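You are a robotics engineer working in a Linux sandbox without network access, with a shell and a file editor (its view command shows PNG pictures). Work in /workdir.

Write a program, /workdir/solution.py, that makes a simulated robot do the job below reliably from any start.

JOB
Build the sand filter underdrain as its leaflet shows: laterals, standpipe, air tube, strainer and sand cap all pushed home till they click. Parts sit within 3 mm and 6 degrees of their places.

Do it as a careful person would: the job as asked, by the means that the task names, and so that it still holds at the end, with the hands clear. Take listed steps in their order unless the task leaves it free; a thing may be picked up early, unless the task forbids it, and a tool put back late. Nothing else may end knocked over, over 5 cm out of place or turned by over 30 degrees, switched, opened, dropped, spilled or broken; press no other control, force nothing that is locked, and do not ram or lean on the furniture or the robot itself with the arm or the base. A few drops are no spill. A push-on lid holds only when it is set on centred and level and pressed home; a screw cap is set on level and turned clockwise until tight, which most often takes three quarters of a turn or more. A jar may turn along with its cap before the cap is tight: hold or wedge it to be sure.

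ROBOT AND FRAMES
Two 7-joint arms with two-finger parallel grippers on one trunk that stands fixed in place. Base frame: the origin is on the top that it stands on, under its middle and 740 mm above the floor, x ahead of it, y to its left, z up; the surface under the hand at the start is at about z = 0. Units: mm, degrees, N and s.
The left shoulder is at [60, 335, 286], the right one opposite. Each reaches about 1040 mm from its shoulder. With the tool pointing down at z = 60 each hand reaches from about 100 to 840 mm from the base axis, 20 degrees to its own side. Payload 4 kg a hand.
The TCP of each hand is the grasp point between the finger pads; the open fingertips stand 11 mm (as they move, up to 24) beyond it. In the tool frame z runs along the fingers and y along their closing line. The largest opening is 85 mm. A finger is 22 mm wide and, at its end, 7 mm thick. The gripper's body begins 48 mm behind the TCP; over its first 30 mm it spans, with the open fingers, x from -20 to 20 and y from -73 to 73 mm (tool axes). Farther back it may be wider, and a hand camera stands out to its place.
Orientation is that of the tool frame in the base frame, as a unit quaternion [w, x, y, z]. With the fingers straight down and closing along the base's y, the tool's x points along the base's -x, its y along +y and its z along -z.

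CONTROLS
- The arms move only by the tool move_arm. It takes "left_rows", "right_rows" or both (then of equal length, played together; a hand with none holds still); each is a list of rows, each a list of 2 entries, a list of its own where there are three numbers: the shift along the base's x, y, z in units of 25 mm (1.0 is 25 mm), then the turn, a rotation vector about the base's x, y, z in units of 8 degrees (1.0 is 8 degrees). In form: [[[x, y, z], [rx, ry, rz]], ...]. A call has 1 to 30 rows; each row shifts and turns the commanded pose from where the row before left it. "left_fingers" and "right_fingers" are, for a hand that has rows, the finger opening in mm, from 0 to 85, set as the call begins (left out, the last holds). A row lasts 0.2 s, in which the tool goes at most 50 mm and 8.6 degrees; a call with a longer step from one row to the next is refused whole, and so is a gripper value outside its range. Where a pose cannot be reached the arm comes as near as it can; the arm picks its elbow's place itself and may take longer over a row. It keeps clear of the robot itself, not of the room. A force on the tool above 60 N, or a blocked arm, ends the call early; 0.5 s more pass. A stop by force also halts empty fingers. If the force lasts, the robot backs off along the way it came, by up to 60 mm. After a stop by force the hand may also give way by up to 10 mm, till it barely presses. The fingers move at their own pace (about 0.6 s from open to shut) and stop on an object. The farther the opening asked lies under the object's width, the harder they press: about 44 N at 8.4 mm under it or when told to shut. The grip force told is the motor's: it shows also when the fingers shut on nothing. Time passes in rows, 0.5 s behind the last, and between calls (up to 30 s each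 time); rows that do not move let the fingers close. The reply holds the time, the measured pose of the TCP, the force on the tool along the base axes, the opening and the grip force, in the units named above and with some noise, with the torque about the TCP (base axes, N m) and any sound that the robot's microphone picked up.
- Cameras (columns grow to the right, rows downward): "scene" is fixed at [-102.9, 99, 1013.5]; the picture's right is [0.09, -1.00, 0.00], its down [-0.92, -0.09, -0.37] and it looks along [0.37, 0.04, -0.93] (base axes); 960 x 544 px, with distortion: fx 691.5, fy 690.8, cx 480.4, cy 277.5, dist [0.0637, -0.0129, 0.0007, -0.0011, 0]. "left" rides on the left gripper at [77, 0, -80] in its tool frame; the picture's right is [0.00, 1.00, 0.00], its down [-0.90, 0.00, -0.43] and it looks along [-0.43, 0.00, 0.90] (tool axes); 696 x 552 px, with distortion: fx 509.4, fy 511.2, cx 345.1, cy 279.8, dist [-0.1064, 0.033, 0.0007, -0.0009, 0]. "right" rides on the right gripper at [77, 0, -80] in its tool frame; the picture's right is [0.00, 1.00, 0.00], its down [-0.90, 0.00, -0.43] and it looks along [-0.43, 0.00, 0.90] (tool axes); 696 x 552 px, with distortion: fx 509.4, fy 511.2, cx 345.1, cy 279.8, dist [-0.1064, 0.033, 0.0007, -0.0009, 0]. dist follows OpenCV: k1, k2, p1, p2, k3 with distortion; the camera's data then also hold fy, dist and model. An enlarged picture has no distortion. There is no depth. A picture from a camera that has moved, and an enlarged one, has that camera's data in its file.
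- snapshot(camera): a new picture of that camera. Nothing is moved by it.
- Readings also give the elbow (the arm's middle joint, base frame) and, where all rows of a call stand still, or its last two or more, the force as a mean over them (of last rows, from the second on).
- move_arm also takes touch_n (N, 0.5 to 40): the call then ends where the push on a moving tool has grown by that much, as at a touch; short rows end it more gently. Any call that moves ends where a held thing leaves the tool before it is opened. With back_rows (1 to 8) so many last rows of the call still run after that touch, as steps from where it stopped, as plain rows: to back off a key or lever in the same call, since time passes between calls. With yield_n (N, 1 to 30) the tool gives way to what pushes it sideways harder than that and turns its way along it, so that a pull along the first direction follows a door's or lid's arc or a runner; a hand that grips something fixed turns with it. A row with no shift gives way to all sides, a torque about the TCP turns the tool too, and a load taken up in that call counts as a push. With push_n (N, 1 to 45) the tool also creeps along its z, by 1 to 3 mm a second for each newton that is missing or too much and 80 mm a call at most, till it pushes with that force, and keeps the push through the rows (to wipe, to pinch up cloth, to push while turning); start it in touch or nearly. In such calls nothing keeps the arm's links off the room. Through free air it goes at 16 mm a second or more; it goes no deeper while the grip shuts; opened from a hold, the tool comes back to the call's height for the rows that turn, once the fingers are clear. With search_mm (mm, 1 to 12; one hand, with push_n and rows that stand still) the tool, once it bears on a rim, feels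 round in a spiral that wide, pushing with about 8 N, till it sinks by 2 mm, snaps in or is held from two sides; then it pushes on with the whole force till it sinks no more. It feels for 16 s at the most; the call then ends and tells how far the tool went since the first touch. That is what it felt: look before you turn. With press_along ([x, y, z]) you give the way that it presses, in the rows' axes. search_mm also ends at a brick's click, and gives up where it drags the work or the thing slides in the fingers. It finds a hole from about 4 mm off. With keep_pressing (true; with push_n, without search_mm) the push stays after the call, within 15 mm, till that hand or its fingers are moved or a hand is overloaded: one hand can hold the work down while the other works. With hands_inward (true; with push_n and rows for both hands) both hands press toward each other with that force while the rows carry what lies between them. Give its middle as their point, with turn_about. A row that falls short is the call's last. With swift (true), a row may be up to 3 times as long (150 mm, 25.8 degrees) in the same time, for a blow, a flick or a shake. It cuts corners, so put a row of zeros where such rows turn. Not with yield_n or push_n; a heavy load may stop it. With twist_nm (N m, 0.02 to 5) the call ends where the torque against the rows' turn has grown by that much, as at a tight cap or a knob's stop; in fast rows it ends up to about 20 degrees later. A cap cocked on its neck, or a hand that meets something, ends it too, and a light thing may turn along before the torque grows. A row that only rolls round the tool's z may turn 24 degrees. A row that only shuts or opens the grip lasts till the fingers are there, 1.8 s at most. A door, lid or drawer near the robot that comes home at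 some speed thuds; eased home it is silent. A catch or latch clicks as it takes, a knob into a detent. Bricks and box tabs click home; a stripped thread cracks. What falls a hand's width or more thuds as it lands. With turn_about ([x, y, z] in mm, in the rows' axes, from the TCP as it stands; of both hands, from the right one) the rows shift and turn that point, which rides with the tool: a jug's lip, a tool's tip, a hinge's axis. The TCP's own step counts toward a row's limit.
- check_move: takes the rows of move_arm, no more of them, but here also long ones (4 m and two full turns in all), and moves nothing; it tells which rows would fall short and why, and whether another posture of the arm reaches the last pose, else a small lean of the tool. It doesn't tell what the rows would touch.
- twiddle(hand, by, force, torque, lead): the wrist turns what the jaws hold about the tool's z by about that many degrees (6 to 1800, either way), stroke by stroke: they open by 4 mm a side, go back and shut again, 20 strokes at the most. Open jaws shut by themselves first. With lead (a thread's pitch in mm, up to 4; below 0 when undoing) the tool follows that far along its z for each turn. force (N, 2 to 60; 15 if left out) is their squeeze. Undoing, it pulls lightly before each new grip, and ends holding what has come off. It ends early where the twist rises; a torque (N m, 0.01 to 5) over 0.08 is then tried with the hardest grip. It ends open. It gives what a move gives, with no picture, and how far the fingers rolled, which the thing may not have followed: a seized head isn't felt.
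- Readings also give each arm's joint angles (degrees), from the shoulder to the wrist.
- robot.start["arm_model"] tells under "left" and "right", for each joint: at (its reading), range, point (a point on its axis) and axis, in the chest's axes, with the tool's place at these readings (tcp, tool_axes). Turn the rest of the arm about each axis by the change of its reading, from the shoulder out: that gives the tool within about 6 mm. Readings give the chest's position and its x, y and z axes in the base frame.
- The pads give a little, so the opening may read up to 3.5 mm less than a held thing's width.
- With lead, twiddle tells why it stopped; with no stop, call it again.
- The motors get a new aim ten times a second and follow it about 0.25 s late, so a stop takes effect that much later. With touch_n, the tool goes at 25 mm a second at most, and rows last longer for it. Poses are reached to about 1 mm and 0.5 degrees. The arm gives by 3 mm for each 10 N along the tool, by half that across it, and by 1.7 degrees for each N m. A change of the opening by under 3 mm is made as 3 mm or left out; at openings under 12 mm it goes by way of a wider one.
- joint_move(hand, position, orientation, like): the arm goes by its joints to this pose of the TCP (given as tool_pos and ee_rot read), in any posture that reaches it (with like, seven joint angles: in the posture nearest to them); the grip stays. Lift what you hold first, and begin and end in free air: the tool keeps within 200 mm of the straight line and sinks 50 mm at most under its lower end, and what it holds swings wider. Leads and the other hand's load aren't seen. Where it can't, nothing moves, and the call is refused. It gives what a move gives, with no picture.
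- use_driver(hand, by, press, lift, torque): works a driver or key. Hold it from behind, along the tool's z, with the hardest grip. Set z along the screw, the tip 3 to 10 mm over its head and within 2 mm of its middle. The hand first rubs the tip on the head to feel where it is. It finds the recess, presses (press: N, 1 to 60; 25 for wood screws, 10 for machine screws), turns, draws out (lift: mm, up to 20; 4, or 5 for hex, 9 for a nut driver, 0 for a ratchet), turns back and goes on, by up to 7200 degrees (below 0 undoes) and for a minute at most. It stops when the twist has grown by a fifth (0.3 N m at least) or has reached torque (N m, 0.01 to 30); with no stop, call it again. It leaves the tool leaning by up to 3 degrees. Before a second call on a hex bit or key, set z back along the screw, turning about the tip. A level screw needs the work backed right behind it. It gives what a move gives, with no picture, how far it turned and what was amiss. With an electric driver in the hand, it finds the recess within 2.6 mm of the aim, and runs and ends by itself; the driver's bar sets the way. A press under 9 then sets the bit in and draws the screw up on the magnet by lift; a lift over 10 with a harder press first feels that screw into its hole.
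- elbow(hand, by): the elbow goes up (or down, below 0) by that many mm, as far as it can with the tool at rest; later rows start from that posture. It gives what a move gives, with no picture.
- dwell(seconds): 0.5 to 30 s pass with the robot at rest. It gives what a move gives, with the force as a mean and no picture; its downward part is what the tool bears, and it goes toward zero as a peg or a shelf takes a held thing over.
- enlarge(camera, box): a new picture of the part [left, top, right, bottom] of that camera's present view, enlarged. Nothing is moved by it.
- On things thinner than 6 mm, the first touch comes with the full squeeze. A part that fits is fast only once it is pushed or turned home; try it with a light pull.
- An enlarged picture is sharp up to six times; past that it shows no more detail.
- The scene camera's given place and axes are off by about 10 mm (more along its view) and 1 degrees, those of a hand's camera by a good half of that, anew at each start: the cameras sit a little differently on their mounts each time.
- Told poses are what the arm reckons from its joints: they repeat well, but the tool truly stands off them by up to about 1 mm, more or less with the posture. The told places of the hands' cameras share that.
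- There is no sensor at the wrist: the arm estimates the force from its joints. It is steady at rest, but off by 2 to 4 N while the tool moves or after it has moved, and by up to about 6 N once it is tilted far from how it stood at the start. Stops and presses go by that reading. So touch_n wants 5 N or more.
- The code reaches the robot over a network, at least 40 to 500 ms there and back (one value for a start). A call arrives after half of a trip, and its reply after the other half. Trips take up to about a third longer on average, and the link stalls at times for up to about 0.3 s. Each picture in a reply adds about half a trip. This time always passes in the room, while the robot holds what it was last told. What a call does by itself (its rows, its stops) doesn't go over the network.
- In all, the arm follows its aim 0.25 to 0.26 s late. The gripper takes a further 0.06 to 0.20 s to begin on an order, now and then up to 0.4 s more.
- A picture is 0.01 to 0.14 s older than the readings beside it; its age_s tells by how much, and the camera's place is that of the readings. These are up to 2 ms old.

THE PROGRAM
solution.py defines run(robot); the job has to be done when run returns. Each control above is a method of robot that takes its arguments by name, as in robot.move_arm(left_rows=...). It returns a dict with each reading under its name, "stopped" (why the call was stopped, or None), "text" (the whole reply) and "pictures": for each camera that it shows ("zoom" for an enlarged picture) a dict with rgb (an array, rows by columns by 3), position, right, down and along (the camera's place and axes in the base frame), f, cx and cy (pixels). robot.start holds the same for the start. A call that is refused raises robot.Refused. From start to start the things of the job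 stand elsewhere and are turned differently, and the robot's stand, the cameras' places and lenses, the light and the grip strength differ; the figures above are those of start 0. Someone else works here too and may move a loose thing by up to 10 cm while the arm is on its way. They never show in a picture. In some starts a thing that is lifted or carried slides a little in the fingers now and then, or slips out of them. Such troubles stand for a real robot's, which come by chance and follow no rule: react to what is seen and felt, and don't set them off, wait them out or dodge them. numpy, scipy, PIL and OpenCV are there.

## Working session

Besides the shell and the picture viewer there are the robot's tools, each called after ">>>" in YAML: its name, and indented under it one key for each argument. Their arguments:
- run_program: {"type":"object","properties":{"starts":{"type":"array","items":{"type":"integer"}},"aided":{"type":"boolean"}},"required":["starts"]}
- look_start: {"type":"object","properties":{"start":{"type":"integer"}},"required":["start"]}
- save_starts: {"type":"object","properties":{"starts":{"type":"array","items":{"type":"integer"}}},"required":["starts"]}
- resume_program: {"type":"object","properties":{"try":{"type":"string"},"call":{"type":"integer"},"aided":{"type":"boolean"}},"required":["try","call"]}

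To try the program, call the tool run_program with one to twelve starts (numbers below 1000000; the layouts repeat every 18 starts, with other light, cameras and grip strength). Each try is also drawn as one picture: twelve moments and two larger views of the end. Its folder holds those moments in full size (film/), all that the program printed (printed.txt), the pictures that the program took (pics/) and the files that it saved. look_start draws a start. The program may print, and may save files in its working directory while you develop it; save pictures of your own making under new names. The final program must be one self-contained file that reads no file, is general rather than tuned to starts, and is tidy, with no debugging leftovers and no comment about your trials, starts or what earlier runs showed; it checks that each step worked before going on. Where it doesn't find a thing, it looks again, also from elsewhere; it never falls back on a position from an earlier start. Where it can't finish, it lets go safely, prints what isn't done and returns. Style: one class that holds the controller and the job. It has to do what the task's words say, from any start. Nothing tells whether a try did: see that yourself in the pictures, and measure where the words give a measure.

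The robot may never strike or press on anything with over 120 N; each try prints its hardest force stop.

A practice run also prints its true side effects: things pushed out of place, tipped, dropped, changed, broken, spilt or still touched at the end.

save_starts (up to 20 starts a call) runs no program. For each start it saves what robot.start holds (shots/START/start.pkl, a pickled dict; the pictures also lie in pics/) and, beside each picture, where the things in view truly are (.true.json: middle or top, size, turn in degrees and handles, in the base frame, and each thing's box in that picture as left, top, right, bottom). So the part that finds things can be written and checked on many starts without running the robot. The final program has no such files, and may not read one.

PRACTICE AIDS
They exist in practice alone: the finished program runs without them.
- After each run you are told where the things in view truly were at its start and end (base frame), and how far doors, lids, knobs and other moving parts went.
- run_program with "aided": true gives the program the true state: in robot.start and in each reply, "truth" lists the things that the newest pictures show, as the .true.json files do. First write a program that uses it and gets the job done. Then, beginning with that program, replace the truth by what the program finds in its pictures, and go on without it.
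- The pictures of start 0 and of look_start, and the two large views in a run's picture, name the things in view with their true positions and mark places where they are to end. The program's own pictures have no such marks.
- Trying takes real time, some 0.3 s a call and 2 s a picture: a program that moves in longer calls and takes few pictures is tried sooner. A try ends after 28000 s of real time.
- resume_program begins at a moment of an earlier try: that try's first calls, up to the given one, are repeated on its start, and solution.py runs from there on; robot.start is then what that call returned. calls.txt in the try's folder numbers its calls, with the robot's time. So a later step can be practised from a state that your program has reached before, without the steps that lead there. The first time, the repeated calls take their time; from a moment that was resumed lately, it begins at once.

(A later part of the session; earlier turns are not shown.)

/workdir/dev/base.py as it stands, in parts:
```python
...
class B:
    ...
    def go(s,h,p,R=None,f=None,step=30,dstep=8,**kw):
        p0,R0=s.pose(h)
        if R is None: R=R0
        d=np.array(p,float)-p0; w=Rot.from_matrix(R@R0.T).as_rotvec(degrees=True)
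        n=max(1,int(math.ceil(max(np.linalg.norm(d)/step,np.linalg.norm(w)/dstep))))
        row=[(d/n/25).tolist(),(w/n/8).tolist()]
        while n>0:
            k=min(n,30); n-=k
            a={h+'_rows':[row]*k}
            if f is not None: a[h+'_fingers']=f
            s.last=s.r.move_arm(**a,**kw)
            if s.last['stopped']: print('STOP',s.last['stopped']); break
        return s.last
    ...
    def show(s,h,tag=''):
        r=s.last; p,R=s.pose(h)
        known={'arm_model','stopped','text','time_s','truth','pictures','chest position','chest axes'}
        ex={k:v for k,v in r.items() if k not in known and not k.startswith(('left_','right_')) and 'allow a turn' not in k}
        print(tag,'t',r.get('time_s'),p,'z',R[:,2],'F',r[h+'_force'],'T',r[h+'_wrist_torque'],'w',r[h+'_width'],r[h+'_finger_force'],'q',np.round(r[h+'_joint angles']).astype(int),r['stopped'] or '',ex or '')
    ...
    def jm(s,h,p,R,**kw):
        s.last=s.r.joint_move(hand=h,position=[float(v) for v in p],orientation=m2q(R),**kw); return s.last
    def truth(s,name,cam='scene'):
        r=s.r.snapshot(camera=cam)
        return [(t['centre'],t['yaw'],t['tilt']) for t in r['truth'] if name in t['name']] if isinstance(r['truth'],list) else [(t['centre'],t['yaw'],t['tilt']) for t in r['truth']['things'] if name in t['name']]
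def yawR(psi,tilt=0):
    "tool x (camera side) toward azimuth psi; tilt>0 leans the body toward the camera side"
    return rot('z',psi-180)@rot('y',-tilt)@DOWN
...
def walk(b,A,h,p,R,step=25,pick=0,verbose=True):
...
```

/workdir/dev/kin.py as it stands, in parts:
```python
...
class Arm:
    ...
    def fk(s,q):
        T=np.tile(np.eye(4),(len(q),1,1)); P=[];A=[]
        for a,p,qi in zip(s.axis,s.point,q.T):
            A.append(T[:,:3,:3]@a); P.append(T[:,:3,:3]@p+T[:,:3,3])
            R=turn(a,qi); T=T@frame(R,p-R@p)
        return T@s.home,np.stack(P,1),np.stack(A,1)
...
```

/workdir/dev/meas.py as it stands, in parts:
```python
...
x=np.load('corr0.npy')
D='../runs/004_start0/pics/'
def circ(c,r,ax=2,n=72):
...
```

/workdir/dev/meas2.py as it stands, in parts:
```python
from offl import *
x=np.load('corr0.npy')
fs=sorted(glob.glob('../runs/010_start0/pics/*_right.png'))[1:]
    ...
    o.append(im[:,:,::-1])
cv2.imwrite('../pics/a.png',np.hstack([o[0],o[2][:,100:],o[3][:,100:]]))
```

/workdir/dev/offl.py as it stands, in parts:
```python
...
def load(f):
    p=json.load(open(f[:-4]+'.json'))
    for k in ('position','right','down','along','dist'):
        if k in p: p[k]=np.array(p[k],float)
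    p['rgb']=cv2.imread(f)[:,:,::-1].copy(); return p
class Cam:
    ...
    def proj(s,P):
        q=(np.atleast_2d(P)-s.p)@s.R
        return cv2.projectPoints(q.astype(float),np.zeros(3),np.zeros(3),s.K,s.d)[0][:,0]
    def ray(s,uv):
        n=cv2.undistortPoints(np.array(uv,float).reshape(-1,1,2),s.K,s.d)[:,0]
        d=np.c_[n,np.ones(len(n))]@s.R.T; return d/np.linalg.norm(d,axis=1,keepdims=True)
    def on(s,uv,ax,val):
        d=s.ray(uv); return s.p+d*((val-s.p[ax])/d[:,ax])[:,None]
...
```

```bash
cd /workdir; head -16 runs/011_start0/printed.txt | cut -c1-420
```

```text
to t 14.4 [399.7 374.9 312.8] z [-0.29 -0.95 -0.14] F [-0.5, 1.4, 0.8] T [0.21, -0.13, 0.07] w 85.2 0.0 q [ -57   53  -34   83  149 -108  -48]  
to t 18.8 [ 305.6 -171.7  156.6] z [-0.71  0.   -0.7 ] F [1.2, 1.9, 0.1] T [-0.18, -0.03, 0.26] w 55.2 0.0 q [ 16  41  -5  96 -11  86 165]  
grip t 22.3 [ 306.3 -172.3   36.5] z [-0.71 -0.01 -0.71] F [-0.1, 1.2, 0.5] T [-0.14, -0.15, 0.14] w 31.6 43.3 q [  9  56 -16  97  -3  71 159]  
refused [ 27.  25.  -5. 101.  90. -15. 123.] [590.3   88.71 304.78] it found no way there; nothing moved
refused [ 34.  23.   0. 106. 123. -54. 113.] [321.93 104.68 254.66] it found no way there; nothing moved
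to t 35.3 [330.9  98.5 254.7] z [-0.21  0.67 -0.72] F [1.3, -1.1, -2.1] T [0.19, 0.22, 0.24] w 31.6 43.3 q [  16  103 -152  106   94  108  176]  {'right hand out of reach, approached as far as the arm can': 'row 14 (row 14: joint 7 at its end (1 is at the shoulder); short by 11.0 mm and 3.0 degrees)'}
   TRUE [('andpipe', [327.0, 109.0, 263.0], 9.0, 11)]
search t 50.1 [330.   97.7 239.1] z [-0.21  0.67 -0.71] F [1.0, 0.5, -3.5] T [0.13, 0.2, 0.28] w 31.6 42.7 q [  15  105 -150  108   94  107  175]  {'right hand out of reach, approached as far as the arm can': 'row 3, 4, 5 (row 3: joint 7 at its end (1 is at the shoulder); short by 0.0 mm and 0.0 degrees)'}
   TRUE [('andpipe', [327.0, 109.0, 252.0], 8.0, 11)]
push8 t 51.2 [330.   97.8 239.2] z [-0.21  0.67 -0.71] F [1.0, 0.7, -3.1] T [0.19, 0.35, 0.32] w 31.6 43.8 q [  16  105 -151  108   95  108  175]  {'right hand out of reach, approached as far as the arm can': 'row 1 (row 1: joint 7 at its end (1 is at the shoulder); short by 0.0 mm and 0.0 degrees)'}
push15 t 52.1 [330.   97.7 239.2] z [-0.21  0.67 -0.71] F [0.9, 0.6, -3.2] T [0.2, 0.34, 0.3] w 31.6 43.3 q [  16  105 -151  108   95  108  175]  {'right hand out of reach, approached as far as the arm can': 'row 1 (row 1: joint 7 at its end (1 is at the shoulder); short by 0.0 mm and 0.0 degrees)'}
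push20 t 52.9 [330.   97.7 239.2] z [-0.21  0.67 -0.71] F [0.8, 0.6, -3.0] T [0.18, 0.33, 0.3] w 31.6 43.0 q [  16  105 -151  108   95  108  175]  {'right hand out of reach, approached as far as the arm can': 'row 1 (row 1: joint 7 at its end (1 is at the shoulder); short by 0.0 mm and 0.0 degrees)'}
push25 t 53.8 [330.   97.7 239.2] z [-0.21  0.67 -0.71] F [0.8, 0.7, -3.1] T [0.19, 0.34, 0.3] w 31.6 43.1 q [  16  105 -151  108   95  108  175]  {'right hand out of reach, approached as far as the arm can': 'row 1 (row 1: joint 7 at its end (1 is at the shoulder); short by 0.0 mm and 0.0 degrees)'}
push30 t 54.6 [330.   97.7 239.2] z [-0.21  0.67 -0.71] F [1.0, 0.8, -3.1] T [0.18, 0.34, 0.32] w 31.6 42.9 q [  16  105 -151  108   95  108  175]  {'right hand out of reach, approached as far as the arm can': 'row 1 (row 1: joint 7 at its end (1 is at the shoulder); short by 0.0 mm and 0.0 degrees)'}
push35 t 55.5 [330.   97.7 239.2] z [-0.21  0.67 -0.71] F [0.8, 0.7, -3.2] T [0.19, 0.33, 0.31] w 31.6 43.3 q [  16  105 -151  108   95  108  175]  {'right hand out of reach, approached as far as the arm can': 'row 1 (row 1: joint 7 at its end (1 is at the shoulder); short by 0.0 mm and 0.0 degrees)'}
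push40 t 56.3 [330.   97.7 239.2] z [-0.21  0.67 -0.71] F [0.9, 0.7, -3.1] T [0.19, 0.34, 0.31] w 31.6 43.8 q [  16  105 -151  108   95  108  175]  {'right hand out of reach, approached as far as the arm can': 'row 1 (row 1: joint 7 at its end (1 is at the shoulder); short by 0.0 mm and 0.0 degrees)'}
```

```bash
cd /workdir; cat > solution.py <<'EOF'
import sys, os, time
sys.path.insert(0,'/workdir/dev')
from base import *
from kin import *
def run(robot):
    b=B(robot); h='right'
    A={h:Arm(robot.start['arm_model'][h],np.array(robot.start['chest position'])) for h in ('left','right')}
    def j(q):
        q=np.array(q,float); T=A[h].fk(q[None])[0][0]; t=b.last['time_s']; t0=time.time()
        try:
            b.jm(h,T[:3,3],T[:3,:3],like=q.tolist())
            print('want',q.astype(int),np.round(T[:3,3]),'dev',np.round(b.last[h+'_joint angles']-q).astype(int),round(b.last['time_s']-t,1),round(time.time()-t0,1),b.last['stopped'] or '')
        except robot.Refused as e: print('REFUSED',q.astype(int),np.round(T[:3,3]),e,round(time.time()-t0,1))
    walk(b,A,'left',[350,620,350],yawR(180),step=45,verbose=False)
    j([20,0,0,90,0,74,133]); j([20,-15,0,90,0,50,100])
    for q6 in (30,20,12,5,0,-5,-12,-20,-30): j([20,-20,0,100,0,q6,100])
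    j([20,-20,0,100,0,30,100])
    for q4 in (120,130,135,139,142): j([20,-45,0,q4,0,40,100])
    j([20,-20,0,100,0,60,100])
    for q7 in (160,168,172): j([20,-20,0,100,0,60,q7])
    j([20,-20,0,100,0,60,60]); j([20,-20,0,100,0,60,-100]); j([20,-20,0,100,0,60,100])
    for q6 in (100,110,114): j([20,-10,0,60,0,q6,100])
    j([20,-10,0,90,0,60,100])
    for q5 in (45,90,135,170): j([20,-10,0,90,q5,60,100])
    j([20,-10,0,90,90,60,100]); j([20,-10,0,90,0,60,100])
    j([0,0,-45,100,0,60,100]); j([-19,-10,-87,120,38,40,97]); j([-19,-21,-87,135,38,30,97]); j([-19,-21,-87,135,38,18,97])
EOF
```

```text
(no output)
```

>>> run_program:
  starts: [0]
  aided: true

```text
start 0: the program ran to its end; ended at 105 s after 40 calls; force stops 0; side effects: none; picture: runs/012_start0/film.png
truly, at the start (base frame, mm): tube brace middle [208.0, 89.0, 15.0], turned -62.0 degrees; diffuser basket middle [434.0, -24.0, 34.0], turned 149.0 degrees; slotted lateral middle [212.0, 352.0, 27.0], turned 0.0 degrees; slotted lateral middle [264.0, 352.0, 27.0], turned 0.0 degrees; slotted lateral middle [316.0, 352.0, 27.0], turned 0.0 degrees; slotted lateral middle [368.0, 352.0, 27.0], turned 0.0 degrees; slotted lateral middle [420.0, 352.0, 27.0], turned 0.0 degrees; slotted lateral middle [472.0, 352.0, 27.0], turned 0.0 degrees; grey standpipe middle [320.0, -172.0, 31.0], turned -90.0 degrees; air tube middle [489.0, -66.0, 27.0], turned 180.0 degrees; air strainer middle [484.0, 167.0, 17.0], turned -103.0 degrees; sand cap middle [213.0, 190.0, 18.0], turned -81.0 degrees; underdrain hub middle [320.0, 110.0, 44.0], turned -90.0 degrees; underdrain board middle [340.0, 110.0, 14.0], turned -90.0 degrees; underdrain leaflet middle [619.0, 10.0, 133.0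], turned -90.0 degrees; vacuum head leaflet middle [619.0, 440.0, 133.0], turned -90.0 degrees
truly, at the end (base frame, mm): tube brace middle [208.0, 89.0, 15.0], turned -62.0 degrees; diffuser basket middle [434.0, -24.0, 34.0], turned 149.0 degrees; slotted lateral middle [212.0, 352.0, 27.0], turned 0.0 degrees; slotted lateral middle [264.0, 352.0, 27.0], turned 0.0 degrees; slotted lateral middle [316.0, 352.0, 27.0], turned 0.0 degrees; slotted lateral middle [368.0, 352.0, 27.0], turned 0.0 degrees; slotted lateral middle [420.0, 352.0, 27.0], turned 0.0 degrees; slotted lateral middle [472.0, 352.0, 27.0], turned 0.0 degrees; grey standpipe middle [320.0, -172.0, 31.0], turned -90.0 degrees; air tube middle [489.0, -66.0, 27.0], turned 180.0 degrees; air strainer middle [484.0, 167.0, 17.0], turned -103.0 degrees; sand cap middle [213.0, 190.0, 18.0], turned -81.0 degrees; underdrain hub middle [320.0, 110.0, 44.0], turned -90.0 degrees; underdrain board middle [340.0, 110.0, 14.0], turned -90.0 degrees; orange swim shorts middle [360.0, 623.0, 9.0], its own corners (two of the hem, then the upper outer ends) [[422.0, 441.0, 4.0], [436.0, 461.0, 13.0], [514.0, 575.0, 2.0], [514.0, 564.0, 14.0]], the middle of its top edge [518.0, 754.0, 17.0], 33% lying open; underdrain leaflet middle [619.0, 10.0, 133.0], turned -90.0 degrees
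0 100   0 -30 100] [ 438. -191.  935.] dev [-2  0 -1  0  1  0 -2] 1.3 1.0 
want [ 20 -20   0 100   0  30 100] [ 488. -173.  630.] dev [1 0 0 0 1 0 0] 3.9 2.8 
want [ 20 -45   0 120   0  40 100] [ 329. -231.  534.] dev [-1  0  0  0 -1  0  2] 2.1 1.9 
want [ 20 -45   0 130   0  40 100] [ 312. -237.  433.] dev [ 1  0  0  0  1  0 -1] 1.3 1.0 
want [ 20 -45   0 135   0  40 100] [ 298. -242.  384.] dev [ 1  0  0  0  1  0 -1] 1.0 0.8 
want [ 20 -45   0 139   0  40 100] [ 284. -247.  346.] dev [ 1  0  0  0  2  0 -2] 1.0 0.8 
want [ 20 -45   0 142   0  40 100] [ 271. -252.  318.] dev [ 2  0  0  0  2  0 -2] 1.0 1.1 
want [ 20 -20   0 100   0  60 100] [ 402. -204.  499.] dev [ 2  0  1  0  1  0 -1] 2.7 2.1 
want [ 20 -20   0 100   0  60 160] [ 402. -204.  499.] dev [ 3  0  2  0  2  0 -2] 3.9 2.9 
want [ 20 -20   0 100   0  60 168] [ 402. -204.  499.] dev [ 2  0  1  0  1  0 -2] 1.2 1.2 
want [ 20 -20   0 100   0  60 172] [ 402. -204.  499.] dev [ 2  0  1  0  2  0 -2] 1.1 1.1 
want [ 20 -20   0 100   0  60  60] [ 402. -204.  499.] dev [0 0 0 0 0 0 0] 6.4 6.1 
want [  20  -20    0  100    0   60 -100] [ 402. -204.  498.] dev [-3  0 -2  0 -2  0  2] 8.8 6.5 
want [ 20 -20   0 100   0  60 100] [ 402. -204.  499.] dev [ 2  0  1  0  1  0 -1] 10.8 7.7 
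want [ 20 -10   0  60   0 100 100] [ 363. -218.  634.] dev [ 3  0  2  0  1  0 -1] 2.8 2.3 
want [ 20 -10   0  60   0 110 100] [ 317. -235.  611.] dev [ 3  0  2  0  0  0 -1] 1.4 0.9 
want [ 20 -10   0  60   0 114 100] [ 297. -242.  605.] dev [ 3  0  2  0  1  0 -1] 1.0 0.7 
want [ 20 -10   0  90   0  60 100] [ 469. -180.  518.] dev [ 2  0  2  0  1  0 -1] 3.5 2.5 
want [ 20 -10   0  90  45  60 100] [ 521. -363.  595.] dev [-2  0 -1  0 -1  0  0] 3.1 1.9 
want [ 20 -10   0  90  90  60 100] [ 517. -448.  781.] dev [-2  0 -2  0 -1  0  1] 3.1 3.1 
want [ 20 -10   0  90 135  60 100] [ 459. -386.  968.] dev [-4  0 -3  0  0  0 -1] 3.1 2.8 
want [ 20 -10   0  90 170  60 100] [ 398. -256. 1041.] dev [-3  0 -2  0 -1  0  0] 2.6 2.7 
want [ 20 -10   0  90  90  60 100] [ 517. -448.  781.] dev [-1  0 -1  0  0  0  0] 4.9 4.5 
want [ 20 -10   0  90   0  60 100] [ 469. -180.  518.] dev [2 0 1 0 1 0 0] 5.4 5.1 
want [  0   0 -45 100   0  60 100] [344. -39. 361.] dev [9 0 9 0 0 0 0] 2.7 2.9 
want [-19 -10 -87 120  38  40  97] [304. -11. 317.] dev [ 0  0  0  0  1  0 -1] 3.1 2.7 
want [-19 -21 -87 135  38  30  97] [274. -77. 249.] dev [ 0  0 -1  0  1  1 -2] 1.5 2.7 
want [-19 -21 -87 135  38  18  97] [257. -15. 250.] dev [ 0  1 -1  0  2  0 -2] 1.5 1.0
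```

```bash
cd /workdir; cat $(ls -d runs/* | tail -1)/printed.txt | cut -c1-200 | head -12
```

```text
want [ 20   0   0  90   0  74 133] [ 435. -192.  409.] dev [3 0 3 0 0 0 0] 2.2 1.6 
want [ 20 -15   0  90   0  50 100] [ 481. -175.  596.] dev [0 0 0 0 0 0 0] 2.5 2.3 
want [ 20 -20   0 100   0  30 100] [ 488. -173.  630.] dev [0 0 0 0 0 0 0] 1.8 1.3 
want [ 20 -20   0 100   0  20 100] [ 502. -168.  682.] dev [0 0 0 0 0 0 0] 1.4 1.0 
want [ 20 -20   0 100   0  12 100] [ 506. -166.  725.] dev [ 0  0  0  0  1  0 -1] 1.2 1.6 
want [ 20 -20   0 100   0   5 100] [ 505. -167.  763.] dev [ 0  0  0  0  1  0 -2] 1.2 1.1 
want [ 20 -20   0 100   0   0 100] [ 502. -168.  789.] dev [ 0  0  0  0  2  0 -2] 1.1 0.9 
want [ 20 -20   0 100   0  -5 100] [ 496. -170.  816.] dev [ 0  0  0  0  2  1 -2] 1.1 0.8 
want [ 20 -20   0 100   0 -12 100] [ 485. -174.  852.] dev [-1  0 -1  0  2  1 -3] 1.2 0.8 
want [ 20 -20   0 100   0 -20 100] [ 467. -180.  890.] dev [-2  0 -1  0  2  0 -3] 1.3 1.3 
want [ 20 -20   0 100   0 -30 100] [ 438. -191.  935.] dev [-2  0 -1  0  1  0 -2] 1.3 1.0 
want [ 20 -20   0 100   0  30 100] [ 488. -173.  630.] dev [1 0 0 0 1 0 0] 3.9 2.8 
```

```bash
cd /workdir; cat runs/011_start0/calls.txt | tr '\n' ';' | sed 's/ s / /g; s/move_arm/ma/g; s/joint_move/JM/g; s/snapshot/snap/g'
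```

```text
1 2.7 JM;2 5.4 JM;3 8.1 JM;4 10.9 JM;5 13.6 JM;6 14.4 ma;7 15.5 ma;8 18.0 JM;9 18.8 ma;10 20.3 ma;11 20.4 snap;12 22.3 ma;13 24.7 ma;14 24.9 snap;15 27.8 JM;16 30.6 JM;17 35.3 ma;18 36.1 ma;19 36.3 snap;20 36.5 snap;21 37.5 ma;22 50.1 ma;23 50.3 snap;24 51.2 ma;25 52.1 ma;26 52.9 ma;27 53.8 ma;28 54.6 ma;29 55.5 ma;30 56.3 ma;31 57.2 ma;32 57.3 snap;33 58.4 ma;34 58.6 snap;35 59.5 ma;36 60.6 ma;37 62.4 ma;38 65.3 JM;39 68.2 JM;40 71.2 JM;41 72.0 ma;42 73.7 ma;43 73.8 snap;44 75.2 ma;45 76.7 ma;46 78.8 ma;47 78.9 snap;48 81.5 JM;49 84.1 ma;50 85.5 ma;51 86.6 ma;52 86.8 snap;53 87.0 snap;54 87.9 ma;55 89.6 ma;56 91.2 ma;57 91.4 snap;58 92.9 ma;59 93.1 snap;60 94.2 ma;61 94.4 snap;
```

```bash
cd /workdir; cat > solution.py <<'EOF'
import sys, os, time
sys.path.insert(0,'/workdir/dev')
from base import *
from kin import *
def run(robot):
    b=B(robot); h='right'
    A={h:Arm(robot.start['arm_model'][h],np.array(robot.start['chest position'])) for h in ('left','right')}
    def j(q):
        q=np.array(q,float); T=A[h].fk(q[None])[0][0]; t=b.last['time_s']; t0=time.time()
        try:
            b.jm(h,T[:3,3],T[:3,:3],like=q.tolist())
            print('want',q.astype(int),np.round(T[:3,3]),'dev',np.round(b.last[h+'_joint angles']-q).astype(int),round(b.last['time_s']-t,1),round(time.time()-t0,1),b.last['stopped'] or '')
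            return True
        except robot.Refused as e: print('REFUSED',q.astype(int),np.round(T[:3,3]),e,round(time.time()-t0,1))
    b.show(h); b.show('left')
    q0=np.array(b.last[h+'_joint angles']); q1=np.array([-19,-21,-87,135,38,18,97.])
    Q=q0+np.linspace(0,1,9)[:,None]*(q1-q0); print(A[h].fk(Q)[0][:,:3,3])
    j(q1)
    for q in Q[1:]: j(q)
EOF
```

```text
(no output)
```

>>> resume_program:
  try: "runs/011_start0"
  call: 48

```text
start 0: the program ran to its end; ended at 91 s after 9 calls; force stops 0; side effects: kit box leaflet was pushed out of place; ud tube is still touched; picture: runs/013_start0/film.png
truly, at the start (base frame, mm): tube brace middle [208.0, 89.0, 15.0], turned -62.0 degrees; diffuser basket middle [434.0, -24.0, 34.0], turned 149.0 degrees; slotted lateral middle [212.0, 352.0, 27.0], turned 0.0 degrees; slotted lateral middle [264.0, 352.0, 27.0], turned 0.0 degrees; slotted lateral middle [316.0, 352.0, 27.0], turned 0.0 degrees; slotted lateral middle [368.0, 352.0, 27.0], turned 0.0 degrees; slotted lateral middle [420.0, 352.0, 27.0], turned 0.0 degrees; slotted lateral middle [472.0, 352.0, 27.0], turned 0.0 degrees; grey standpipe middle [320.0, -172.0, 31.0], turned -90.0 degrees; air tube middle [489.0, -66.0, 27.0], turned 180.0 degrees; air strainer middle [484.0, 167.0, 17.0], turned -103.0 degrees; sand cap middle [213.0, 190.0, 18.0], turned -81.0 degrees; underdrain hub middle [320.0, 110.0, 44.0], turned -90.0 degrees; underdrain board middle [340.0, 110.0, 14.0], turned -90.0 degrees; underdrain leaflet middle [619.0, 10.0, 133.0], turned -90.0 degrees; vacuum head leaflet middle [619.0, 440.0, 133.0], turned -90.0 degrees
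truly, at the end (base frame, mm): tube brace middle [208.0, 89.0, 15.0], turned -62.0 degrees; diffuser basket middle [434.0, -24.0, 34.0], turned 149.0 degrees; slotted lateral middle [210.0, 352.0, 27.0], turned -180.0 degrees; slotted lateral middle [264.0, 352.0, 27.0], turned 0.0 degrees; slotted lateral middle [316.0, 352.0, 27.0], turned 0.0 degrees; slotted lateral middle [368.0, 352.0, 27.0], turned 0.0 degrees; slotted lateral middle [420.0, 352.0, 27.0], turned 0.0 degrees; slotted lateral middle [472.0, 352.0, 27.0], turned 0.0 degrees; grey standpipe middle [103.0, 161.0, 19.0], turned 14.0 degrees; air tube middle [267.0, -11.0, 258.0], turned 10.0 degrees; air strainer middle [483.0, 167.0, 17.0], turned 166.0 degrees; sand cap middle [213.0, 190.0, 18.0], turned -81.0 degrees; underdrain hub middle [320.0, 110.0, 44.0], turned -90.0 degrees; underdrain board middle [340.0, 110.0, 14.0], turned -90.0 degrees; vacuum head leaflet middle [619.0, 442.0, 133.0], turned -90.0 degrees; orange swim shorts middle [360.0, 623.0, 9.0], its own corners (two of the hem, then the upper outer ends) [[422.0, 441.0, 4.0], [436.0, 461.0, 13.0], [515.0, 575.0, 2.0], [514.0, 565.0, 14.0]], the middle of its top edge [518.0, 754.0, 17.0], 33% lying open
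truly, parts that move: kitchen scale tare button slides from 0 (shut) to 2 (open) mm: -0 at the start, -0 to -0 on the way, -0 at the end
 t 82.8 [334.6 -60.7 251.5] z [ 0.28  0.33 -0.9 ] F [1.2, 0.3, 0.1] T [-0.18, 0.23, 0.13] w 7.6 44.2 q [-39  15 -93 124  28  34  74]  
 t 82.8 [399.9 375.  312.9] z [-0.29 -0.95 -0.14] F [-0.6, 0.7, 1.3] T [0.31, -0.21, 0.08] w 85.2 0.2 q [ -57   53  -34   83  149 -108  -48]  
[[334.68 -60.36 251.82]
 [325.86 -52.89 249.41]
 [316.84 -45.97 247.73]
 [307.6  -39.57 246.75]
 [298.1  -33.65 246.41]
 [288.32 -28.2  246.66]
 [278.23 -23.22 247.43]
 [267.84 -18.72 248.66]
 [257.14 -14.73 250.28]]
REFUSED [-19 -21 -87 135  38  18  97] [257. -15. 250.] it found no way there; nothing moved 0.3
want [-36  10 -92 124  29  32  77] [326. -53. 249.] dev [ 1  1  0  0  2  1 -2] 1.1 1.1 
want [-34   6 -91 126  30  30  79] [317. -46. 248.] dev [ 1  0  0  0  1  0 -2] 1.1 1.2 
want [-31   1 -90 127  31  28  82] [308. -40. 247.] dev [ 3  1  2  0  2  1 -2] 1.0 1.2 
want [-29  -2 -90 129  33  26  85] [298. -34. 246.] dev [-1  0  0  0 -1  0  2] 1.1 1.6 
want [-26  -7 -89 130  34  24  88] [288. -28. 247.] dev [ 0  1  0  0  1  0 -1] 1.1 1.1 
want [-24 -11 -88 132  35  22  91] [278. -23. 247.] dev [ 0  1 -1  0  1  0 -1] 1.0 1.2 
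want [-21 -16 -87 133  36  20  94] [268. -19. 249.] dev [ 0  0 -1  0  2  0 -1] 1.0 1.1 
want [-19 -21 -87 135  38  18  97] [257. -15. 250.] dev [ 0  0 -1  0  2  0 -3] 1.1 1.1
```

```bash
cd /workdir/dev; cat > meas3.py <<'EOF'
from offl import *
x=np.load('corr0.npy')
D='../runs/008_start0/pics/'
a,b,c,k=Cam(load(D+'026_right.png'),x),Cam(load(D+'029_right.png'),x),Cam(load(D+'035_left.png')),Cam(load(D+'032_right.png'),x)
def tri(*obs):
    A=0;B=0
    for cam,uv in obs:
        d=cam.ray([uv])[0]; M=np.eye(3)-np.outer(d,d); A=A+M; B=B+M@cam.p
    return np.linalg.solve(A,B)
print('plate corner +y',tri((a,(386,293)),(b,(293,285)),(c,(1020-696,912-552))))
print('plate corner -y',tri((a,(328,306)),(b,(356,285)),(c,(1000-696,878-552))))
print('pole foot',tri((a,(335,247)),(b,(324,372)),(c,(1087-696,874-552))))
print('pole up',c.on([(1183-696,0)],1,0), a.on([(314,0)],1,0))
print('rear',c.on([(1190-696,852-552)],1,0),'puck',c.on([(1030-696,945-552),(1128-696,945-552)],1,0), b.on([(277,352),(379,352)],2,40))
print('arm bases',b.on([(60,285),(600,290)],2,20))
print('kit',k.on([(470,775-552),(57,775-552)],2,3),k.on([(530,1045-552)],2,242),'board',k.on([(491,870-552)],2,9),'leaf',k.on([(520,887-552)],2,3))
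print('pipe',k.on([(528,803-552),(530,701-552)],2,31),'cradle',k.on([(499,757-552),(499,770-552),(500,568-552),(500,582-552)],2,27),'tube',k.on([(513,856-552)],2,27),k.on([(543,845-552),(556,845-552)],2,27))
D='../runs/004_start0/pics/'
def ortho(f,x0,x1,y0,y1,z,S,corr=x):
    c=Cam(load(f),corr); X,Y=np.meshgrid(np.arange(x0,x1,1/S),np.arange(y0,y1,1/S),indexing='ij')
    uv=c.proj(np.c_[X.ravel(),Y.ravel(),np.full(X.size,z)]).astype(np.float32).reshape(X.shape+(2,))
    im=cv2.remap(c.rgb,uv[...,0],uv[...,1],cv2.INTER_CUBIC)
    for v in range(x0,x1,10): im[int((v-x0)*S),::4]=(0,255,0); cv2.putText(im,str(v),(2,int((v-x0)*S)-2),0,0.35,(255,255,0))
    for v in range(y0,y1,10): im[::4,int((v-y0)*S)]=(0,255,0); (v%20==0) and cv2.putText(im,str(v),(int((v-y0)*S)-8,10),0,0.35,(255,255,0))
    return im[:,:,::-1]
o=[ortho('../runs/005_start0/pics/005_left.png',340,500,280,430,27,4,np.zeros(6)),ortho(D+'036_zoom.png',290,450,-210,-130,31,4),ortho(D+'040_zoom.png',380,540,-200,70,27,4)[:,:880]]
cv2.imwrite('../pics/a.png',np.hstack(o))
EOF
python3 meas3.py
```

```text
plate corner +y [ 77.63  22.43 117.44]
plate corner -y [ 75.22 -27.76 115.84]
pole foot [  4.87  -0.86 113.06]
pole up [[-56.82   0.   363.97]] [[-33.96   0.   319.93]]
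rear [[-111.48    0.    102.18]] puck [[ 61.73   0.    55.07]
 [-49.18   0.     5.85]] [[  1.41  48.28  40.  ]
 [  1.71 -50.21  40.  ]]
arm bases [[  63.44  273.24   20.  ]
 [  59.66 -276.81   20.  ]]
kit [[ 415.21 -217.3     3.  ]
 [ 412.89 -613.12    3.  ]] [[ 552.63 -239.53  242.  ]] board [[ 504.28 -196.67    9.  ]] leaf [[ 522.12 -165.88    3.  ]]
pipe [[ 440.03 -170.92   31.  ]
 [ 350.21 -171.13   31.  ]] cradle [[ 399.33 -197.08   27.  ]
 [ 410.85 -196.85   27.  ]
 [ 233.29 -197.48   27.  ]
 [ 245.62 -197.5    27.  ]] tube [[ 488.29 -181.84   27.  ]] [[ 478.31 -154.17   27.  ]
 [ 478.35 -141.92   27.  ]]
```

View /workdir/pics/a.png

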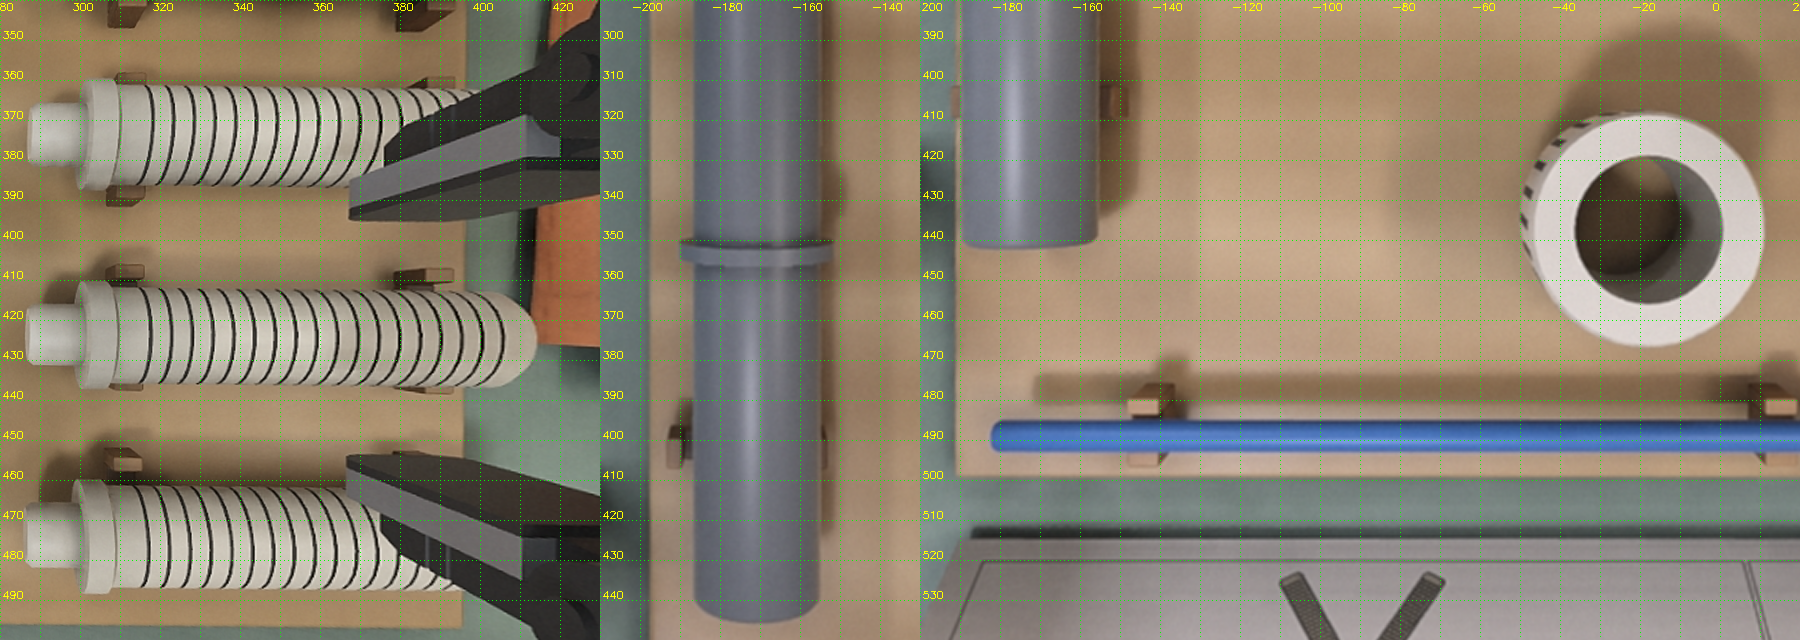

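```bash
cd /workdir; ls; ls dev runs; cat dev/base.py; cat dev/kin.py
```

```text
dev
pics
runs
shots
solution.py
start0
dev:
__pycache__
base.py
corr0.npy
kin.py
meas.py
meas2.py
meas3.py
mont.py
offl.py

runs:
002_start1
003_start0
004_start0
005_start0
006_start0
007_start0
008_start0
009_start0
010_start0
011_start0
012_start0
013_start0
import numpy as np, cv2, os, math
from scipy.spatial.transform import Rotation as Rot
np.set_printoptions(precision=2, suppress=True, linewidth=160)
DOWN = np.array([[-1.,0,0],[0,1,0],[0,0,-1]])
def rot(ax, deg):
    a = {'x':(1,0,0),'y':(0,1,0),'z':(0,0,1)}.get(ax, ax) if isinstance(ax,str) else ax
    a = np.array(a,float); a/=np.linalg.norm(a)
    return Rot.from_rotvec(a*np.radians(deg)).as_matrix()
def q2m(q): return Rot.from_quat([q[1],q[2],q[3],q[0]]).as_matrix()
def m2q(m):
    q=Rot.from_matrix(m).as_quat(); return [float(q[3]),float(q[0]),float(q[1]),float(q[2])]
class B:
    def __init__(s, robot):
        s.r=robot; s.last=robot.start
    def pose(s,h):
        return np.array(s.last[h+'_tool_pos'],float), q2m(s.last[h+'_ee_rot'])
    def go(s,h,p,R=None,f=None,step=30,dstep=8,**kw):
        p0,R0=s.pose(h)
        if R is None: R=R0
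        d=np.array(p,float)-p0; w=Rot.from_matrix(R@R0.T).as_rotvec(degrees=True)
        n=max(1,int(math.ceil(max(np.linalg.norm(d)/step,np.linalg.norm(w)/dstep))))
        row=[(d/n/25).tolist(),(w/n/8).tolist()]
        while n>0:
            k=min(n,30); n-=k
            a={h+'_rows':[row]*k}
            if f is not None: a[h+'_fingers']=f
            s.last=s.r.move_arm(**a,**kw)
            if s.last['stopped']: print('STOP',s.last['stopped']); break
        return s.last
    def save(s,name,pic):
        cv2.imwrite(name+'.png',pic['rgb'][:,:,::-1])
    def show(s,h,tag=''):
        r=s.last; p,R=s.pose(h)
        known={'arm_model','stopped','text','time_s','truth','pictures','chest position','chest axes'}
        ex={k:v for k,v in r.items() if k not in known and not k.startswith(('left_','right_')) and 'allow a turn' not in k}
        print(tag,'t',r.get('time_s'),p,'z',R[:,2],'F',r[h+'_force'],'T',r[h+'_wrist_torque'],'w',r[h+'_width'],r[h+'_finger_force'],'q',np.round(r[h+'_joint angles']).astype(int),r['stopped'] or '',ex or '')
    def still(s,h,n=3,**kw):
        s.last=s.r.move_arm(**{h+'_rows':[[[0,0,0],[0,0,0]]]*n},**kw); return s.last
    def grip(s,h,w):
        s.last=s.r.move_arm(**{h+'_rows':[[[0,0,0],[0,0,0]]],h+'_fingers':w}); return s.last
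    def jm(s,h,p,R,**kw):
        s.last=s.r.joint_move(hand=h,position=[float(v) for v in p],orientation=m2q(R),**kw); return s.last
    def truth(s,name,cam='scene'):
        r=s.r.snapshot(camera=cam)
        return [(t['centre'],t['yaw'],t['tilt']) for t in r['truth'] if name in t['name']] if isinstance(r['truth'],list) else [(t['centre'],t['yaw'],t['tilt']) for t in r['truth']['things'] if name in t['name']]
def yawR(psi,tilt=0):
    "tool x (camera side) toward azimuth psi; tilt>0 leans the body toward the camera side"
    return rot('z',psi-180)@rot('y',-tilt)@DOWN
def camR(al,up):
    al=np.array(al,float); al/=np.linalg.norm(al); d=-np.array(up,float); d-=al*(d@al); d/=np.linalg.norm(d)
    C=np.stack([np.cross(d,al),d,al],1)
    T=np.array([[0,1,0],[-0.903,0,-0.43],[-0.43,0,0.903]]).T
    u,_,v=np.linalg.svd(C@T.T); return u@v
def walk(b,A,h,p,R,step=25,pick=0,verbose=True):
    from kin import frame
    i,q=A[h].ik(frame(R,p)[None]); q0=np.array(b.last[h+'_joint angles']); q=q[np.argsort(np.linalg.norm(q-q0,axis=1))][pick]
    n=int(np.ceil(np.abs(q-q0).max()/step))
    for k in range(1,n+1):
        qk=q0+(q-q0)*k/n; T=A[h].fk(qk[None])[0][0]
        try:
            b.jm(h,T[:3,3],T[:3,:3],like=qk.tolist())
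            if verbose: print('  want',np.round(qk),'dev',np.round(b.last[h+'_joint angles']-qk,1),b.last['time_s'],b.last['stopped'] or '')
        except b.r.Refused as e: print('refused',np.round(qk),T[:3,3],e)
    b.go(h,p,R)
import numpy as np
from scipy.spatial.transform import Rotation as Rot
def turn(axis,deg):
    return Rot.from_rotvec(np.multiply.outer(np.radians(deg),np.asarray(axis,float))).as_matrix()
def frame(R,p):
    R,p=np.asarray(R,float),np.asarray(p,float)
    T=np.zeros(np.broadcast_shapes(R.shape[:-2],p.shape[:-1])+(4,4)); T[...,:3,:3]=R; T[...,:3,3]=p; T[...,3,3]=1; return T
class Arm:
    def __init__(s,m,chest):
        s.axis=np.array(m['axis']); s.axis/=np.linalg.norm(s.axis,axis=1)[:,None]
        s.point=np.array(m['point'])+chest; s.lim=np.array(m['range'])
        s.home=frame(Rot.from_matrix(np.array(m['tool_axes']).T).as_matrix(),np.array(m['tcp'])+chest)
        T,P,A=s.fk(-np.array([m['at']]))
        s.home,s.point,s.axis=T[0],P[0],A[0]
    def fk(s,q):
        T=np.tile(np.eye(4),(len(q),1,1)); P=[];A=[]
        for a,p,qi in zip(s.axis,s.point,q.T):
            A.append(T[:,:3,:3]@a); P.append(T[:,:3,:3]@p+T[:,:3,3])
            R=turn(a,qi); T=T@frame(R,p-R@p)
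        return T@s.home,np.stack(P,1),np.stack(A,1)
    def refine(s,q,G,n=4):
        for _ in range(n):
            T,P,A=s.fk(q)
            e=np.c_[(G[:,:3,3]-T[:,:3,3])/300,Rot.from_matrix(G[:,:3,:3]@T[:,:3,:3].transpose(0,2,1)).as_rotvec()]
            J=np.concatenate([np.cross(A,T[:,None,:3,3]-P)/300,A],2)
            d=(J@np.linalg.solve(J.transpose(0,2,1)@J+1e-4*np.eye(6),e[...,None]))[...,0]
            q=q+np.degrees(d/np.maximum(1,np.abs(d).max(1,keepdims=True)/0.4))
        return q,np.linalg.norm(e,axis=1)*300
    def ik(s,G,swivels=(-60,-30,0,30,60)):
        S=np.array([s.point[0,0],s.point[0,1],s.point[1,2]]); L1=s.point[3,2]-S[2]; L2=s.point[5,2]-s.point[3,2]; L3=s.home[2,3]-s.point[5,2]
        idx,sw,s2,s6=[a.ravel() for a in np.meshgrid(np.arange(len(G)),np.radians(swivels),[1,-1],[1,-1],indexing='ij')]
        G=G[idx]; W=G[:,:3,3]-L3*G[:,:3,2]; d=np.linalg.norm(W-S,axis=1); u=(W-S)/d[:,None]
        a=(L1**2-L2**2+d**2)/(2*d); h=np.sqrt(np.maximum(L1**2-a**2,1))
        side=np.cross([0,0,1.],u); side/=np.linalg.norm(side,axis=1)[:,None]; up=np.cross(u,side)
        E=S+a[:,None]*u+h[:,None]*(np.cos(sw)[:,None]*up+np.sin(sw)[:,None]*side)
        q=[];R=np.tile(np.eye(3),(len(G),1,1))
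        for v,sg in ((E-S,s2),(W-E,1),(G[:,:3,2],s6)):
            v=np.einsum('nji,nj->ni',R,v)
            az=np.degrees(np.arctan2(sg*v[:,1],sg*v[:,0])); el=sg*np.degrees(np.arctan2(np.hypot(v[:,0],v[:,1]),v[:,2]))
            q+=[az,el]; R=R@turn([0,0,1],az)@turn([0,1,0],el)
        M=R.transpose(0,2,1)@G[:,:3,:3]@s.home[:3,:3].T
        q.append(np.degrees(np.arctan2(M[:,1,0],M[:,0,0])))
        q=np.array(q).T*np.sign(s.axis[:,1]+s.axis[:,2])
        q,e=s.refine(q,G); q=(q+180)%360-180
        ok=(e<1)&np.all((q>s.lim[:,0]+3)&(q<s.lim[:,1]-3),1)
        return idx[ok],q[ok]
    def cap(s,q,d):
        T,P,A=s.fk(q); tau=np.abs(np.einsum('nij,nij->ni',np.cross(A,T[:,None,:3,3]-P),np.broadcast_to(np.asarray(d,float).reshape(-1,1,3),A.shape)))/1000
        return 9/np.maximum(tau[:,4:].max(1),1e-3), tau
```

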